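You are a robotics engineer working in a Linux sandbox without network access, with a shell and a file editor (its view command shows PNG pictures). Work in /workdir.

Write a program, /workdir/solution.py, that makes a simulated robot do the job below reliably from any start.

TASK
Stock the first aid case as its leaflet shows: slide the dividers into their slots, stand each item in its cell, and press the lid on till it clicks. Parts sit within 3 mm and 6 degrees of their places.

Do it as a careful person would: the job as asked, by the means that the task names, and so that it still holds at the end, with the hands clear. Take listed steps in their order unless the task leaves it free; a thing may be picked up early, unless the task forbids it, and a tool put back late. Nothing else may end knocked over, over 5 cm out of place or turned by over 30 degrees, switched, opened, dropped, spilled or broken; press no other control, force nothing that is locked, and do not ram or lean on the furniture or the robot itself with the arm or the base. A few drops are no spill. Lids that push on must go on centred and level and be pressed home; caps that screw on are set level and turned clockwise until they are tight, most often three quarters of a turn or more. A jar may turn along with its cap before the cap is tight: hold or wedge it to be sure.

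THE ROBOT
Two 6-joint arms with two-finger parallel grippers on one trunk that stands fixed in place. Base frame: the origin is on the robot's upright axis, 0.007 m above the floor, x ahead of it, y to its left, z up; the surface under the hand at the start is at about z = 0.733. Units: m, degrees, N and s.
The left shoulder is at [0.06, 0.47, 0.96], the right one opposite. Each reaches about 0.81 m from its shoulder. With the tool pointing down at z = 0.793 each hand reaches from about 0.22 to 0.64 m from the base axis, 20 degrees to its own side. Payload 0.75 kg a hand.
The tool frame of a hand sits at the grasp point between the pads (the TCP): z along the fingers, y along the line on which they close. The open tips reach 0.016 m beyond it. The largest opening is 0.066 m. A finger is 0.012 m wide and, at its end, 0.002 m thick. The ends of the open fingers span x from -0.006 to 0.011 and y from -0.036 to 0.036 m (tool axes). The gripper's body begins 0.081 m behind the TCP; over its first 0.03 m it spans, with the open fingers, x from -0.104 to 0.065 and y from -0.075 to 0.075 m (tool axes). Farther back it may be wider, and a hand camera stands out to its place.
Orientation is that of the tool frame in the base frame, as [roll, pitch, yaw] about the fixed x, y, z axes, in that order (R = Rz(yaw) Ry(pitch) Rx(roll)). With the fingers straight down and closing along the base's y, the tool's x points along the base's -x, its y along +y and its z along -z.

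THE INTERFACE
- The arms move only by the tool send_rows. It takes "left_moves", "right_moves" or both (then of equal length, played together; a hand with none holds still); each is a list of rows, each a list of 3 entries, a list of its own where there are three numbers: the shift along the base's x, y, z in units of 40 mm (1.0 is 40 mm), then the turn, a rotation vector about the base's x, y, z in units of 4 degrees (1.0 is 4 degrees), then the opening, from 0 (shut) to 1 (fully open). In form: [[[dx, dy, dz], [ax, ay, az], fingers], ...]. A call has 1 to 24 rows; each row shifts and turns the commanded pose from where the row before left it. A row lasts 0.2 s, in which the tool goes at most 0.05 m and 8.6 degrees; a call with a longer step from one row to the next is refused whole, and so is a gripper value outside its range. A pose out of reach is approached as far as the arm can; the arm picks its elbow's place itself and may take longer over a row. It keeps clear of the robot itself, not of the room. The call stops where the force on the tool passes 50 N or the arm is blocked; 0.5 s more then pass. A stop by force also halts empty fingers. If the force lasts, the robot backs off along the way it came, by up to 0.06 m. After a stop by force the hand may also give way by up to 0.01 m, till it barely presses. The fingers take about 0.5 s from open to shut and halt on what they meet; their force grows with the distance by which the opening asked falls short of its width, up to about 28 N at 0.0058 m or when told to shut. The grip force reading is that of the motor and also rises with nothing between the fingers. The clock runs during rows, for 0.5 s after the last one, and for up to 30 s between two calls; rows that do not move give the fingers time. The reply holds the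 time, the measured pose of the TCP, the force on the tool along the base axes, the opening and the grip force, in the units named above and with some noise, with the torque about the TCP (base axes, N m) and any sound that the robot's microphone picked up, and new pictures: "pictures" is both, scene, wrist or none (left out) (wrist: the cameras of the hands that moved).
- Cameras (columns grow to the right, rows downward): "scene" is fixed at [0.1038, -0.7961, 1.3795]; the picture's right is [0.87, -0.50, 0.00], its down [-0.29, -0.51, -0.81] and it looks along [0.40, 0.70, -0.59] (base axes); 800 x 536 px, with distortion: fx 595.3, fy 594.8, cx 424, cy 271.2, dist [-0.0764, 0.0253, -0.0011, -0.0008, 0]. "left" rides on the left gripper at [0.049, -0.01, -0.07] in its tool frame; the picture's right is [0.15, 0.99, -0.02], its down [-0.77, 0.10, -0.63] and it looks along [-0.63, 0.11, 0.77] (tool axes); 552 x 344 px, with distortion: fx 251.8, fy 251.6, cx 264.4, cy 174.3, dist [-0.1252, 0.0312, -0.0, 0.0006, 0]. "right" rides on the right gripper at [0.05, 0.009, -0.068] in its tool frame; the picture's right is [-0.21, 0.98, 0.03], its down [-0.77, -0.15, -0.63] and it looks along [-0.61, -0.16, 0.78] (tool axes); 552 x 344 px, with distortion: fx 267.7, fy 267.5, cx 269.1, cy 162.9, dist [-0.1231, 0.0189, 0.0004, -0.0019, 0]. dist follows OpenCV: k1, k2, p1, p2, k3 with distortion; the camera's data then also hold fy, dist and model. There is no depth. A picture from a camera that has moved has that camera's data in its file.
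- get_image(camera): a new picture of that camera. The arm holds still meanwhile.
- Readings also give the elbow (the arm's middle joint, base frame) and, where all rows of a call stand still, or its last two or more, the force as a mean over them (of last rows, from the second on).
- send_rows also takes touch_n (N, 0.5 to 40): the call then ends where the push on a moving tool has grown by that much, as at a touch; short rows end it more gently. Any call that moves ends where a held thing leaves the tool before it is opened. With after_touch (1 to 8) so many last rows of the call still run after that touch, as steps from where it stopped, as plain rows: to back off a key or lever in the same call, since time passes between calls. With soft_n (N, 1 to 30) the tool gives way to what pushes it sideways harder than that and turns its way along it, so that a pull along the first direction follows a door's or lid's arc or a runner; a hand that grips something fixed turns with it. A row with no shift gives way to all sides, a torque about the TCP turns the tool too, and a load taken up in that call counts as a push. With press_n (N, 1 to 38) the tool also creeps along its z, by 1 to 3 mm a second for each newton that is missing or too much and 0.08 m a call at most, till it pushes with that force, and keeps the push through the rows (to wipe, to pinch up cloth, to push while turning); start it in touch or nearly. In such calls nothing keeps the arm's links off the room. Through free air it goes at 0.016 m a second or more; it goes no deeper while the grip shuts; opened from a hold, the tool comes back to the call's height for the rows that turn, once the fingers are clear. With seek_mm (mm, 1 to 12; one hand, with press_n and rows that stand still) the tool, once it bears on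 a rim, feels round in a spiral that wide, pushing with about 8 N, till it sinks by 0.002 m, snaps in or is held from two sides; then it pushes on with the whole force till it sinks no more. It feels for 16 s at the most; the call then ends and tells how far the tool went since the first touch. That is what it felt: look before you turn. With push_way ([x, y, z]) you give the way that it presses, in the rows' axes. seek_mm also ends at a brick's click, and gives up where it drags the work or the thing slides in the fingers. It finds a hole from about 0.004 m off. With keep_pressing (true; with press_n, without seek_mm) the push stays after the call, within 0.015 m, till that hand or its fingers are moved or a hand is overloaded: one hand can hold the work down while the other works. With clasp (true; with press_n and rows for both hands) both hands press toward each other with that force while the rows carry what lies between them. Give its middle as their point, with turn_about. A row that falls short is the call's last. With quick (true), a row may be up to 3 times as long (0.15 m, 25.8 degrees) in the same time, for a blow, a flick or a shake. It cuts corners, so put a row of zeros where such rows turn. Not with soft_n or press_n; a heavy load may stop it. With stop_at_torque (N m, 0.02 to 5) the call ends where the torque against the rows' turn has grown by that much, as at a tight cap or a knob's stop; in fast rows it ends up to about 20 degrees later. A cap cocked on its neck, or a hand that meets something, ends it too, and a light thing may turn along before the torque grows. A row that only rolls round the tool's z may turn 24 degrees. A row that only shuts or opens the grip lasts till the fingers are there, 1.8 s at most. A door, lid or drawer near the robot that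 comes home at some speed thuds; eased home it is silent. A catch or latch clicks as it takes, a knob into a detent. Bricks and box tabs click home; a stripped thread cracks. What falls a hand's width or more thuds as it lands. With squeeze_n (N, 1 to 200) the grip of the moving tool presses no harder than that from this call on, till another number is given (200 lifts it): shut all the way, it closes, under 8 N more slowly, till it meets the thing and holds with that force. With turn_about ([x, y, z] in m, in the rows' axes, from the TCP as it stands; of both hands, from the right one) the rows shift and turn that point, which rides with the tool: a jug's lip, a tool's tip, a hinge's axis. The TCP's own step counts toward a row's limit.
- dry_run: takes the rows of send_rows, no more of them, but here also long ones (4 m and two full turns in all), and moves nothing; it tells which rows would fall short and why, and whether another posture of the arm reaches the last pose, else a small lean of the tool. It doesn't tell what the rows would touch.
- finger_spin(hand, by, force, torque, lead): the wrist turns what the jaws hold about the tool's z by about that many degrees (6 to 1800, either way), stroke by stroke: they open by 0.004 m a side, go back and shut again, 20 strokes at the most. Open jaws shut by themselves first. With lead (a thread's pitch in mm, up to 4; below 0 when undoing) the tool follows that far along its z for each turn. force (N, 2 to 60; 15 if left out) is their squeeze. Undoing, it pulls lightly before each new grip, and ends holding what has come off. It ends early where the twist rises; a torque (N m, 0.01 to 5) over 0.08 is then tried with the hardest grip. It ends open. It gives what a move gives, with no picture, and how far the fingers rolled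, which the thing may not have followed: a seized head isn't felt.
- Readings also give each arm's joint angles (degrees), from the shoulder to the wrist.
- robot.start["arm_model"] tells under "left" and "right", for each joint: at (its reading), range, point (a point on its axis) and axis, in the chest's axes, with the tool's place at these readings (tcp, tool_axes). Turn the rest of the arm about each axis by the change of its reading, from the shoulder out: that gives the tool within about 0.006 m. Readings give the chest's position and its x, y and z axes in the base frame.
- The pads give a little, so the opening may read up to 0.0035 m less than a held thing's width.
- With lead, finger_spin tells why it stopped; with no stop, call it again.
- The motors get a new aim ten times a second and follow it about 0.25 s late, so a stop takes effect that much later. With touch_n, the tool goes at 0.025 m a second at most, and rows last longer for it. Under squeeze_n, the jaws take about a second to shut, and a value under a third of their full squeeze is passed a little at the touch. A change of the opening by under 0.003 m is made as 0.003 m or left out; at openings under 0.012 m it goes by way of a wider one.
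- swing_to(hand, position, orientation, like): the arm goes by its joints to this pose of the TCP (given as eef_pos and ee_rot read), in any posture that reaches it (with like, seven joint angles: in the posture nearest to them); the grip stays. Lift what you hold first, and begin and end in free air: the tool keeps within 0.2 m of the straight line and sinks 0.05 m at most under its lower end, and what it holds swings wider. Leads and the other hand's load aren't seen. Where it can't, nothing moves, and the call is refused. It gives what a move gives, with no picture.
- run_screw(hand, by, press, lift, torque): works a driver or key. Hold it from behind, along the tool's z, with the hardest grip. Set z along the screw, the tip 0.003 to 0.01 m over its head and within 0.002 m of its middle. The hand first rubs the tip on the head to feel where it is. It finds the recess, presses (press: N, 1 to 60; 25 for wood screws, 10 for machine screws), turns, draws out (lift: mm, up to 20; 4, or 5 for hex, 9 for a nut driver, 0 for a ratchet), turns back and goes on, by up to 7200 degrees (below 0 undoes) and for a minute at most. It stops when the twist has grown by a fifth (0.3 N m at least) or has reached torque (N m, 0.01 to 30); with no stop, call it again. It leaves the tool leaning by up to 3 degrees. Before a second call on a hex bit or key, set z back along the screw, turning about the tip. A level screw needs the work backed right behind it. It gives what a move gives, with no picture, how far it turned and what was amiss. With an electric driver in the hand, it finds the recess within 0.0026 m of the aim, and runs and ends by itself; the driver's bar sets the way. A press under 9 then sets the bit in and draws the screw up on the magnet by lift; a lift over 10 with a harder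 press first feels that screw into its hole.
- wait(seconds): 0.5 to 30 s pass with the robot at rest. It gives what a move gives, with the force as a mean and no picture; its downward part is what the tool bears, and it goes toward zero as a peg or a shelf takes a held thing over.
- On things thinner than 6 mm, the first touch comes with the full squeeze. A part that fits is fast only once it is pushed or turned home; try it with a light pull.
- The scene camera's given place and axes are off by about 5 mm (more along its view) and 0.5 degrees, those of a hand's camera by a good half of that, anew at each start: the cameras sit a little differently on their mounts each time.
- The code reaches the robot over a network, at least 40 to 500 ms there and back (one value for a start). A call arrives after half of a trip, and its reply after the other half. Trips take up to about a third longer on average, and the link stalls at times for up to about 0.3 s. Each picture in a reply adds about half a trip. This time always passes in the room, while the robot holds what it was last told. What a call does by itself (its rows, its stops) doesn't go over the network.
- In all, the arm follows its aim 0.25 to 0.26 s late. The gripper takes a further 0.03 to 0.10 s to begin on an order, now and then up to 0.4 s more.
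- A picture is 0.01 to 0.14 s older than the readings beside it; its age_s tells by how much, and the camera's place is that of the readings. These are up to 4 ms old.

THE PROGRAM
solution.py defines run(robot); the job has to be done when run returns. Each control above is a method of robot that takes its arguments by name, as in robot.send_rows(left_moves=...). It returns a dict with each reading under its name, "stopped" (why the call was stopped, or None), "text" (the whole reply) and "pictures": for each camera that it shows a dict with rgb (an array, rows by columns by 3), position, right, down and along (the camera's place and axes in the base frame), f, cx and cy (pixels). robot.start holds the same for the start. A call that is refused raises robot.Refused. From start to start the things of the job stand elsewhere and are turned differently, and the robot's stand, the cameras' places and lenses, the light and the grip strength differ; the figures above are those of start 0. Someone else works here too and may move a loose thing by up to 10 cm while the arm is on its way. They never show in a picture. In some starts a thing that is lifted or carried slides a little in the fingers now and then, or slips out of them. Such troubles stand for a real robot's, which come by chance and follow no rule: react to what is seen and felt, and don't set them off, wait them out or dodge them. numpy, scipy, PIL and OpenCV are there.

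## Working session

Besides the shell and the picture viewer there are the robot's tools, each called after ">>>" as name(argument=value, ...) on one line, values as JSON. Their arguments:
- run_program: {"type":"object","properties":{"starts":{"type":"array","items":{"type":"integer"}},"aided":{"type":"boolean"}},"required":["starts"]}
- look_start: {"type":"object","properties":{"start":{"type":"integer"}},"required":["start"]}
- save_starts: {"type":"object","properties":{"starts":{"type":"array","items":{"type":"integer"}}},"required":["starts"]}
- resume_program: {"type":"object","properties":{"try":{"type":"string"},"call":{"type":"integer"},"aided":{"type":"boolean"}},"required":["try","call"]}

Start 0 reads:
t: 0.0
left_eef_pos: [0.3641, 0.203, 1.0282]
left_ee_rot: [179.4, -0.9, 179.9]
left_force: [-0.3, -0.9, -1.0]
left_torque: [-0.02, -0.05, 0.0]
left_finger_gap: 0.066
left_gripper_force: 0.0
left_joint angles: [41.2, 9.7, 0.0, 83.8, 0.1, 87.7, 41.0]
left_elbow: [0.142, 0.3981, 1.246]
right_eef_pos: [0.2761, -0.0826, 1.0696]
right_ee_rot: [-179.2, -0.4, -179.7]
right_force: [1.4, 1.0, 0.7]
right_torque: [-0.05, 0.03, -0.02]
right_finger_gap: 0.066
right_gripper_force: 0.1
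right_joint angles: [60.8, 18.1, 0.0, 63.6, 0.0, 99.1, 60.5]
right_elbow: [0.133, -0.3392, 1.2271]
chest position: [0.0001, 0.0001, 0.9601]
chest axes: [[1.0, 0.0, 0.0], [0.0, 1.0, 0.0], [0.0, 0.0, 1.0]]
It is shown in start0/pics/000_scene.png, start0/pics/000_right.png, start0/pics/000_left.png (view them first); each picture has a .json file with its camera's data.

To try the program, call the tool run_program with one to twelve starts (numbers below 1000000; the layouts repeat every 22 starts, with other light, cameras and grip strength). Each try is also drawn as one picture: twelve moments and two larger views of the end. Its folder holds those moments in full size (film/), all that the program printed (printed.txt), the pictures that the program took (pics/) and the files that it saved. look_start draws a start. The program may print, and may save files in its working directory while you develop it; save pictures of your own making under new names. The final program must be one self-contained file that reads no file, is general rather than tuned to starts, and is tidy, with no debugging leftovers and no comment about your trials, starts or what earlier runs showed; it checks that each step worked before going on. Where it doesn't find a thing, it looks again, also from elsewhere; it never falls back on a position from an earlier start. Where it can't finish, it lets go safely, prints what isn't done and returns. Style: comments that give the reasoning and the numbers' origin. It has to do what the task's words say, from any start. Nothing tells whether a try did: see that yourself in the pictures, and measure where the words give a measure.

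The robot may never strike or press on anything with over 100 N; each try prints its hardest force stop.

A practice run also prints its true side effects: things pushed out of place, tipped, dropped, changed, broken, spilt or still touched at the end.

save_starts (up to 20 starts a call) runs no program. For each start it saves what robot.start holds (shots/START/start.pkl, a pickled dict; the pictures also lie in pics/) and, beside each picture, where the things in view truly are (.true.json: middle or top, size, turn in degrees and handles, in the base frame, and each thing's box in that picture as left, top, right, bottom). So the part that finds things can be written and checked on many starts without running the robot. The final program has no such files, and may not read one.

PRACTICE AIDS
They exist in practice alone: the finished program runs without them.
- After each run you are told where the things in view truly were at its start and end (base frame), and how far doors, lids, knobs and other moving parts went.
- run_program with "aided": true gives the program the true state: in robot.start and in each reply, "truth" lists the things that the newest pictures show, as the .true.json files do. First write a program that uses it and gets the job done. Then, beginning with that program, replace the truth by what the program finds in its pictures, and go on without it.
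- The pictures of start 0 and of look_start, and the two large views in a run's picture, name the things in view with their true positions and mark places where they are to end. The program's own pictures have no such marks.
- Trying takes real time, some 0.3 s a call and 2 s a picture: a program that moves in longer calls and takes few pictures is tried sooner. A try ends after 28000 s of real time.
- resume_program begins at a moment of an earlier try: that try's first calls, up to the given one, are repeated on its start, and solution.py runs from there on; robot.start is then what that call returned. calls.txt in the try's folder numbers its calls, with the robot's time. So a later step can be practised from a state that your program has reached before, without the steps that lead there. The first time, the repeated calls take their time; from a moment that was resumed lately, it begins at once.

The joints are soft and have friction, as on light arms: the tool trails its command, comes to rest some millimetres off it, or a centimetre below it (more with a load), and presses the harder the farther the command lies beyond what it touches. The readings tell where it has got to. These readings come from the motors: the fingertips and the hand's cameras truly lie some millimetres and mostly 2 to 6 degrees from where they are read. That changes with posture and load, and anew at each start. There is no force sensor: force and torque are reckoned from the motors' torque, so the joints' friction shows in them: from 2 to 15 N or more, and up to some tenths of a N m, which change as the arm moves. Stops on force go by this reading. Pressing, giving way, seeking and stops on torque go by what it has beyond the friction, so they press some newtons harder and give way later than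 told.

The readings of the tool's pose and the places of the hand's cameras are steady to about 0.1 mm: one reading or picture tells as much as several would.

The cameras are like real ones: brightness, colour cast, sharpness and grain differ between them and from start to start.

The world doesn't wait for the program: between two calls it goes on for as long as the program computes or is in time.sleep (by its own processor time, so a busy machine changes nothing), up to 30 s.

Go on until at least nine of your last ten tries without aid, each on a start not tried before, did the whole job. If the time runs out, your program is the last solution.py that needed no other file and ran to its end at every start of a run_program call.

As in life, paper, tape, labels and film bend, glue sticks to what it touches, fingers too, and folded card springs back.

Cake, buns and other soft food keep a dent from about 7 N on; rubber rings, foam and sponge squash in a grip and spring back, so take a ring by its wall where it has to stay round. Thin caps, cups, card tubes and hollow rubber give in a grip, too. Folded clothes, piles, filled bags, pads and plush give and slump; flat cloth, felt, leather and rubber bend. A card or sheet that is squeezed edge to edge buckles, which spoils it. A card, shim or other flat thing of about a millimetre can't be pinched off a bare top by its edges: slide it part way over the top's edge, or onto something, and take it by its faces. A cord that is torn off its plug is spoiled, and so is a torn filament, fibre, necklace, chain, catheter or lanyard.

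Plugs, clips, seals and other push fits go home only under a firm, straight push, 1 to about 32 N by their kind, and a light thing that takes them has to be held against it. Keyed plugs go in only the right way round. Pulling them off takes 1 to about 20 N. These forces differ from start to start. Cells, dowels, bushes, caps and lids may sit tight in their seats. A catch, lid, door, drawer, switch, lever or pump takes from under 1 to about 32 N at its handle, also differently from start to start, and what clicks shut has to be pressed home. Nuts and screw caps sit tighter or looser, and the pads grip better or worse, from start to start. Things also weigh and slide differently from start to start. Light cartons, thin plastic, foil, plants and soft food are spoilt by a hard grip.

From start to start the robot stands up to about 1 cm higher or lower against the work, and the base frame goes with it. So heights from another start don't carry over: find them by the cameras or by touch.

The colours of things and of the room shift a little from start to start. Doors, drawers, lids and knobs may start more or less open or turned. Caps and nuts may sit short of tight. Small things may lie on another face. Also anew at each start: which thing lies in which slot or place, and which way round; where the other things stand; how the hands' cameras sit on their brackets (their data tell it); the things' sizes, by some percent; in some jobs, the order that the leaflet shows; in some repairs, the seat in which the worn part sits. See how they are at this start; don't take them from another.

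```bash
cd /workdir; ls -laR . | head -50; cat start0/pics/*.json; nproc; free -g; python3 -c "import cv2, scipy, numpy; print(cv2.__version__, scipy.__version__, numpy.__version__)"
```

```text
.:
total 16
drwxr-xr-x  4 agent agent 4096 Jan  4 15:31 .
drwxr-xr-x 22 root  root  4096 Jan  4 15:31 ..
drwxr-xr-x  2 agent agent 4096 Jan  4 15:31 pics
drwxr-xr-x  3 agent agent 4096 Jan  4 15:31 start0

./pics:
total 8
drwxr-xr-x 2 agent agent 4096 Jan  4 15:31 .
drwxr-xr-x 4 agent agent 4096 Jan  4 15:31 ..

./start0:
total 12
drwxr-xr-x 3 agent agent 4096 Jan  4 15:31 .
drwxr-xr-x 4 agent agent 4096 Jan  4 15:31 ..
drwxr-xr-x 2 agent agent 4096 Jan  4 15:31 pics

./start0/pics:
total 1168
drwxr-xr-x 2 agent agent   4096 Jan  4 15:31 .
drwxr-xr-x 3 agent agent   4096 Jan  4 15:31 ..
-rw-r--r-- 1 agent agent    274 Jan  1  1970 000_left.json
-rw-r--r-- 1 agent agent 271209 Jan  1  1970 000_left.png
-rw-r--r-- 1 agent agent    279 Jan  1  1970 000_right.json
-rw-r--r-- 1 agent agent 275285 Jan  1  1970 000_right.png
-rw-r--r-- 1 agent agent    278 Jan  1  1970 000_scene.json
-rw-r--r-- 1 agent agent 619926 Jan  1  1970 000_scene.png
{"position": [0.3173, 0.1934, 1.0984], "right": [-0.1465, 0.9887, 0.0302], "down": [0.7758, 0.0958, 0.6236], "along": [0.6137, 0.1148, -0.7811], "f": 251.8, "cx": 264.4, "cy": 174.3, "fy": 251.6, "dist": [-0.1252, 0.0312, -0.0, 0.0006, 0], "model": "radial", "age_s": 0.104}{"position": [0.2259, -0.0712, 1.1384], "right": [0.2072, 0.9771, -0.0486], "down": [0.7716, -0.1327, 0.6221], "along": [0.6014, -0.1665, -0.7814], "f": 267.7, "cx": 269.1, "cy": 162.9, "fy": 267.5, "dist": [-0.1231, 0.0189, 0.0004, -0.0019, 0], "model": "radial", "age_s": 0.09}{"position": [0.1038, -0.7961, 1.3795], "right": [0.8683, -0.4961, 0.0], "down": [-0.2921, -0.5113, -0.8082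], "along": [0.401, 0.7017, -0.5889], "f": 595.3, "cx": 424.0, "cy": 271.2, "fy": 594.8, "dist": [-0.0764, 0.0253, -0.0011, -0.0008, 0], "model": "radial", "age_s": 0.083}2
               total        used        free      shared  buff/cache   available
Mem:               3           0           3           0           0           3
Swap:              0           0           0
4.12.0 1.16.1 2.3.5
```

View /workdir/start0/pics/000_scene.png

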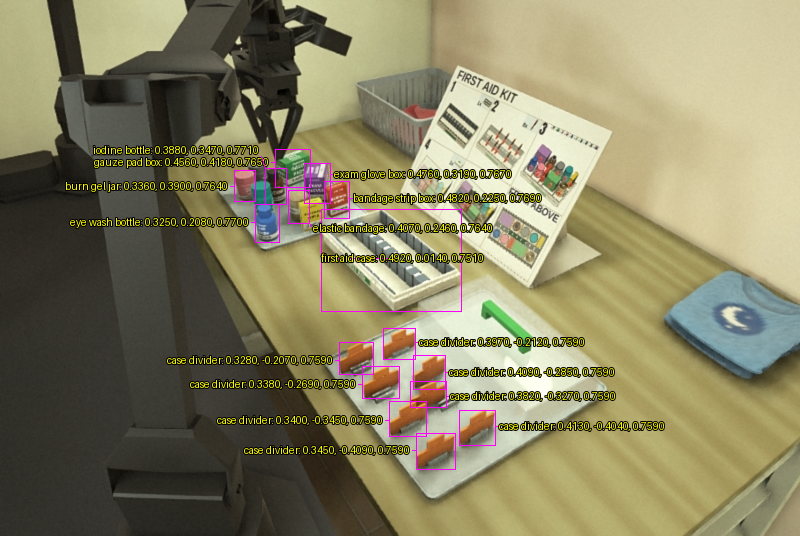

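View /workdir/start0/pics/000_right.png

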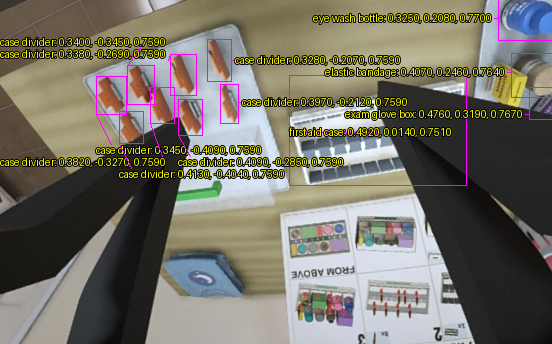

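View /workdir/start0/pics/000_left.png

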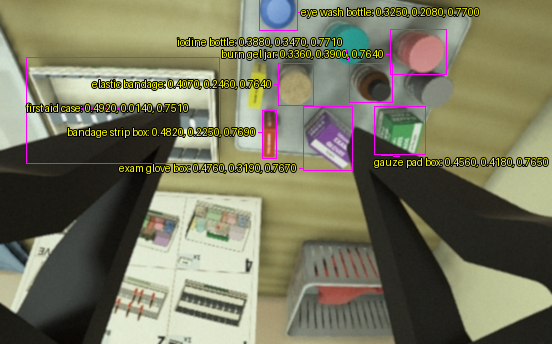

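>>> save_starts(starts=[0,1,2,3,4,5,6,7,8,9,10,11,12,13,14,15,16,17,18,19])

```text
shots/0: start.pkl, pics/000_scene.true.json, pics/000_right.true.json, pics/000_left.true.json
shots/1: start.pkl, pics/000_scene.true.json, pics/000_right.true.json, pics/000_left.true.json
shots/2: start.pkl, pics/000_scene.true.json, pics/000_right.true.json, pics/000_left.true.json
shots/3: start.pkl, pics/000_scene.true.json, pics/000_right.true.json, pics/000_left.true.json
shots/4: start.pkl, pics/000_scene.true.json, pics/000_right.true.json, pics/000_left.true.json
shots/5: start.pkl, pics/000_scene.true.json, pics/000_right.true.json, pics/000_left.true.json
shots/6: start.pkl, pics/000_scene.true.json, pics/000_right.true.json, pics/000_left.true.json
shots/7: start.pkl, pics/000_scene.true.json, pics/000_right.true.json, pics/000_left.true.json
shots/8: start.pkl, pics/000_scene.true.json, pics/000_right.true.json, pics/000_left.true.json
shots/9: start.pkl, pics/000_scene.true.json, pics/000_right.true.json, pics/000_left.true.json
shots/10: start.pkl, pics/000_scene.true.json, pics/000_right.true.json, pics/000_left.true.json
shots/11: start.pkl, pics/000_scene.true.json, pics/000_right.true.json, pics/000_left.true.json
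shots/12: start.pkl, pics/000_scene.true.json, pics/000_right.true.json, pics/000_left.true.json
shots/13: start.pkl, pics/000_scene.true.json, pics/000_right.true.json, pics/000_left.true.json
shots/14: start.pkl, pics/000_scene.true.json, pics/000_right.true.json, pics/000_left.true.json
shots/15: start.pkl, pics/000_scene.true.json, pics/000_right.true.json, pics/000_left.true.json
shots/16: start.pkl, pics/000_scene.true.json, pics/000_right.true.json, pics/000_left.true.json
shots/17: start.pkl, pics/000_scene.true.json, pics/000_right.true.json, pics/000_left.true.json
shots/18: start.pkl, pics/000_scene.true.json, pics/000_right.true.json, pics/000_left.true.json
shots/19: start.pkl, pics/000_scene.true.json, pics/000_right.true.json, pics/000_left.true.json
```

```bash
cd /workdir; ls -R shots | head -40; cat shots/0/pics/*scene*.true.json
```

```text
shots:
0
1
10
11
12
13
14
15
16
17
18
19
2
3
4
5
6
7
8
9

shots/0:
pics
start.pkl

shots/0/pics:
000_left.json
000_left.png
000_left.true.json
000_right.json
000_right.png
000_right.true.json
000_scene.json
000_scene.png
000_scene.true.json

shots/1:
pics
start.pkl
{"time_s": 0.0, "things": [{"name": "first aid case", "centre": [0.492, 0.014, 0.751], "size": [0.264, 0.142, 0.036], "yaw": -85.0, "tilt": 0, "foot_top_z": [0.733, 0.769], "box": [321, 209, 461, 311]}, {"name": "case divider", "centre": [0.328, -0.207, 0.759], "size": [0.003, 0.057, 0.044], "yaw": -82.0, "tilt": 0, "foot_top_z": [0.737, 0.781], "box": [339, 342, 373, 374]}, {"name": "case divider", "centre": [0.338, -0.269, 0.759], "size": [0.003, 0.057, 0.044], "yaw": 93.0, "tilt": 0, "foot_top_z": [0.737, 0.781], "box": [362, 366, 399, 398]}, {"name": "case divider", "centre": [0.34, -0.345, 0.759], "size": [0.003, 0.057, 0.044], "yaw": 95.0, "tilt":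 0, "foot_top_z": [0.737, 0.781], "box": [389, 401, 426, 436]}, {"name": "case divider", "centre": [0.345, -0.409, 0.759], "size": [0.003, 0.057, 0.044], "yaw": -87.0, "tilt": 0, "foot_top_z": [0.737, 0.781], "box": [416, 433, 455, 469]}, {"name": "case divider", "centre": [0.397, -0.212, 0.759], "size": [0.003, 0.057, 0.044], "yaw": 95.0, "tilt": 0, "foot_top_z": [0.737, 0.781], "box": [383, 328, 415, 359]}, {"name": "case divider", "centre": [0.409, -0.285, 0.759], "size": [0.003, 0.057, 0.044], "yaw": 99.0, "tilt": 0, "foot_top_z": [0.737, 0.781], "box": [413, 355, 445, 389]}, {"name": "case divider", "centre": [0.382, -0.327, 0.759], "size": [0.003, 0.057, 0.044], "yaw": 91.0, "tilt": 0, "foot_top_z": [0.737, 0.781], "box": [410, 381, 446, 407]}, {"name": "case divider", "centre": [0.413, -0.404, 0.759], "size": [0.003, 0.057, 0.044], "yaw": 95.0, "tilt": 0, "foot_top_z": [0.737, 0.781], "box": [459, 410, 495, 445]}, {"name": "eye wash bottle", "centre": [0.325, 0.208, 0.77], "size": [0.04, 0.04, 0.068], "yaw": -135.0, "tilt": 0, "foot_top_z": [0.736, 0.804], "box": [255, 204, 279, 242]}, {"name": "burn gel jar", "centre": [0.336, 0.39, 0.764], "size": [0.042, 0.042, 0.056], "yaw": 94.0, "tilt": 0, "foot_top_z": [0.736, 0.792], "box": [234, 170, 255, 201]}, {"name": "bandage strip box", "centre": [0.482, 0.225, 0.769], "size": [0.017, 0.044, 0.066], "yaw": -83.0, "tilt": 0, "foot_top_z": [0.736, 0.802], "box": [324, 181, 349, 218]}, {"name": "gauze pad box", "centre": [0.456, 0.418, 0.765], "size": [0.066, 0.044, 0.058], "yaw": -165.0, "tilt": 0, "foot_top_z": [0.736, 0.794], "box": [275, 149, 310, 187]}, {"name": "elastic bandage", "centre": [0.407, 0.246, 0.764], "corners": [[0.385, 0.242, 0.747], [0.425, 0.232, 0.747], [0.429, 0.25, 0.747], [0.389, 0.26, 0.747]],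 "top_z": 0.791, "box": [288, 190, 309, 223]}, {"name": "exam glove box", "centre": [0.476, 0.319, 0.767], "size": [0.066, 0.044, 0.062], "yaw": 62.0, "tilt": 0, "foot_top_z": [0.736, 0.798], "box": [304, 163, 330, 203]}, {"name": "iodine bottle", "centre": [0.388, 0.347, 0.771], "size": [0.039, 0.039, 0.07], "yaw": -101.0, "tilt": 0, "foot_top_z": [0.736, 0.806], "box": [265, 168, 286, 204]}]}
```

>>> save_starts(starts=[20,21,22,23,24,25,26,27,28,29,30,31,32,33,34,35,36,37,38,39])

```text
shots/20: start.pkl, pics/000_scene.true.json, pics/000_right.true.json, pics/000_left.true.json
shots/21: start.pkl, pics/000_scene.true.json, pics/000_right.true.json, pics/000_left.true.json
shots/22: start.pkl, pics/000_scene.true.json, pics/000_right.true.json, pics/000_left.true.json
shots/23: start.pkl, pics/000_scene.true.json, pics/000_right.true.json, pics/000_left.true.json
shots/24: start.pkl, pics/000_scene.true.json, pics/000_right.true.json, pics/000_left.true.json
shots/25: start.pkl, pics/000_scene.true.json, pics/000_right.true.json, pics/000_left.true.json
shots/26: start.pkl, pics/000_scene.true.json, pics/000_right.true.json, pics/000_left.true.json
shots/27: start.pkl, pics/000_scene.true.json, pics/000_right.true.json, pics/000_left.true.json
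shots/28: start.pkl, pics/000_scene.true.json, pics/000_right.true.json, pics/000_left.true.json
shots/29: start.pkl, pics/000_scene.true.json, pics/000_right.true.json, pics/000_left.true.json
shots/30: start.pkl, pics/000_scene.true.json, pics/000_right.true.json, pics/000_left.true.json
shots/31: start.pkl, pics/000_scene.true.json, pics/000_right.true.json, pics/000_left.true.json
shots/32: start.pkl, pics/000_scene.true.json, pics/000_right.true.json, pics/000_left.true.json
shots/33: start.pkl, pics/000_scene.true.json, pics/000_right.true.json, pics/000_left.true.json
shots/34: start.pkl, pics/000_scene.true.json, pics/000_right.true.json, pics/000_left.true.json
shots/35: start.pkl, pics/000_scene.true.json, pics/000_right.true.json, pics/000_left.true.json
shots/36: start.pkl, pics/000_scene.true.json, pics/000_right.true.json, pics/000_left.true.json
shots/37: start.pkl, pics/000_scene.true.json, pics/000_right.true.json, pics/000_left.true.json
shots/38: start.pkl, pics/000_scene.true.json, pics/000_right.true.json, pics/000_left.true.json
shots/39: start.pkl, pics/000_scene.true.json, pics/000_right.true.json, pics/000_left.true.json
```

```bash
cd /workdir; python3 -c "
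import pickle
s=pickle.load(open('shots/0/start.pkl','rb'))
for k,v in s.items():
    if k=='pictures':
        for c,p in v.items(): print(c,{a:(b if a!='rgb' else b.shape) for a,b in p.items()})
    else: print(k,v)
"
mkdir -p v; python3 -c "
import cv2,numpy as np
for g in range(0,3):
    ims=[cv2.imread(f'shots/{i}/pics/000_scene.png') for i in range(g*4,g*4+4)]
    cv2.imwrite(f'v/sc{g}.png',np.vstack([np.hstack(ims[:2]),np.hstack(ims[2:])]))
im=cv2.imread('shots/0/pics/000_scene.png')
cv2.imwrite('v/leaf0.png',cv2.resize(im[50:320,300:630],None,fx=4,fy=4,interpolation=cv2.INTER_CUBIC))
"
```

```text
stopped None
text t: 0.0
left_eef_pos: [0.3641, 0.203, 1.0282]
left_ee_rot: [179.4, -0.9, 179.9]
left_force: [-0.3, -0.9, -1.0]
left_torque: [-0.02, -0.05, 0.0]
left_finger_gap: 0.066
left_gripper_force: 0.0
left_joint angles: [41.2, 9.7, 0.0, 83.8, 0.1, 87.7, 41.0]
left_elbow: [0.142, 0.3981, 1.246]
right_eef_pos: [0.2761, -0.0826, 1.0696]
right_ee_rot: [-179.2, -0.4, -179.7]
right_force: [1.4, 1.0, 0.7]
right_torque: [-0.05, 0.03, -0.02]
right_finger_gap: 0.066
right_gripper_force: 0.1
right_joint angles: [60.8, 18.1, 0.0, 63.6, 0.0, 99.1, 60.5]
right_elbow: [0.133, -0.3392, 1.2271]
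chest position: [0.0001, 0.0001, 0.9601]
chest axes: [[1.0, 0.0, 0.0], [0.0, 1.0, 0.0], [0.0, 0.0, 1.0]]
t 0.0
left_eef_pos [0.3641, 0.203, 1.0282]
left_ee_rot [179.4, -0.9, 179.9]
left_force [-0.3, -0.9, -1.0]
left_torque [-0.02, -0.05, 0.0]
left_finger_gap 0.066
left_gripper_force 0.0
left_joint angles [41.2, 9.7, 0.0, 83.8, 0.1, 87.7, 41.0]
left_elbow [0.142, 0.3981, 1.246]
right_eef_pos [0.2761, -0.0826, 1.0696]
right_ee_rot [-179.2, -0.4, -179.7]
right_force [1.4, 1.0, 0.7]
right_torque [-0.05, 0.03, -0.02]
right_finger_gap 0.066
right_gripper_force 0.1
right_joint angles [60.8, 18.1, 0.0, 63.6, 0.0, 99.1, 60.5]
right_elbow [0.133, -0.3392, 1.2271]
chest position [0.0001, 0.0001, 0.9601]
chest axes [[1.0, 0.0, 0.0], [0.0, 1.0, 0.0], [0.0, 0.0, 1.0]]
scene {'position': array([ 0.1038, -0.7961,  1.3795]), 'right': array([ 0.8683, -0.4961,  0.    ]), 'down': array([-0.2921, -0.5113, -0.8082]), 'along': array([ 0.401 ,  0.7017, -0.5889]), 'f': 595.3, 'cx': 424.0, 'cy': 271.2, 'fy': 594.8, 'dist': array([-0.0764,  0.0253, -0.0011, -0.0008,  0.    ]), 'model': 'radial', 'age_s': 0.083, 'rgb': (536, 800, 3)}
right {'position': array([ 0.2259, -0.0712,  1.1384]), 'right': array([ 0.2072,  0.9771, -0.0486]), 'down': array([ 0.7716, -0.1327,  0.6221]), 'along': array([ 0.6014, -0.1665, -0.7814]), 'f': 267.7, 'cx': 269.1, 'cy': 162.9, 'fy': 267.5, 'dist': array([-0.1231,  0.0189,  0.0004, -0.0019,  0.    ]), 'model': 'radial', 'age_s': 0.09, 'rgb': (344, 552, 3)}
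left {'position': array([0.3173, 0.1934, 1.0984]), 'right': array([-0.1465,  0.9887,  0.0302]), 'down': array([0.7758, 0.0958, 0.6236]), 'along': array([ 0.6137,  0.1148, -0.7811]), 'f': 251.8, 'cx': 264.4, 'cy': 174.3, 'fy': 251.6, 'dist': array([-0.1252,  0.0312, -0.    ,  0.0006,  0.    ]), 'model': 'radial', 'age_s': 0.104, 'rgb': (344, 552, 3)}
arm_model {'left': {'at': [41.21, 9.66, 0.0, 83.76, 0.14, 87.68, 41.01], 'range': [[-175.0, 175.0], [-104.0, 70.0], [0.0, 0.0], [2.0, 178.0], [-175.0, 175.0], [-105.0, 126.0], [-175.0, 175.0]], 'point': [[0.06, 0.47, -0.048], [0.06, 0.47, 0.0], [0.06, 0.47, 0.0], [0.142, 0.3982, 0.2858], [0.2922, 0.2666, 0.2738], [0.3673, 0.2008, 0.2679], [0.3656, 0.202, 0.1632]], 'axis': [[0.0, 0.0, -1.0], [0.6589, 0.7523, 0.0], [0.0, 0.0, 0.0], [0.6589, 0.7523, 0.0], [-0.7509, 0.6577, 0.0596], [0.6587, 0.7524, -0.0024], [0.016, -0.0108, 0.9998]], 'slides': [False, False, False, False, False, False, False], 'tcp': [0.3642, 0.203, 0.0682], 'tool_axes': [[-0.9999, 0.0025, 0.0152], [0.0026, 0.9999, 0.0108], [-0.0152, 0.0108, -0.9998]]}, 'right': {'at': [60.85, 18.14, 0.0, 63.64, 0.01, 99.14, 60.51], 'range': [[-175.0, 175.0], [-104.0, 70.0], [0.0, 0.0], [2.0, 178.0], [-175.0, 175.0], [-105.0, 126.0], [-175.0, 175.0]], 'point': [[0.06, -0.47, -0.0481], [0.06, -0.47, 0.0], [0.06, -0.47, 0.0], [0.1331, -0.339, 0.2665], [0.2295, -0.1661, 0.2951], [0.2777, -0.0797, 0.3094], [0.2769, -0.0811, 0.2047]], 'axis': [[0.0, 0.0, 1.0], [-0.8733, 0.4871, 0.0], [0.0, 0.0, 0.0], [-0.8733, 0.4871, 0.0], [0.4821, 0.8644, 0.143], [-0.8734, 0.4871, 0.0002], [-0.008, -0.0139, -0.9999]], 'slides': [False, False, False, False, False, False, False], 'tcp': [0.2762, -0.0825, 0.1097], 'tool_axes': [[-1.0, -0.0052, 0.0073], [-0.0053, 0.9999, -0.0138], [-0.0072, -0.0139, -0.9999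]]}}
```

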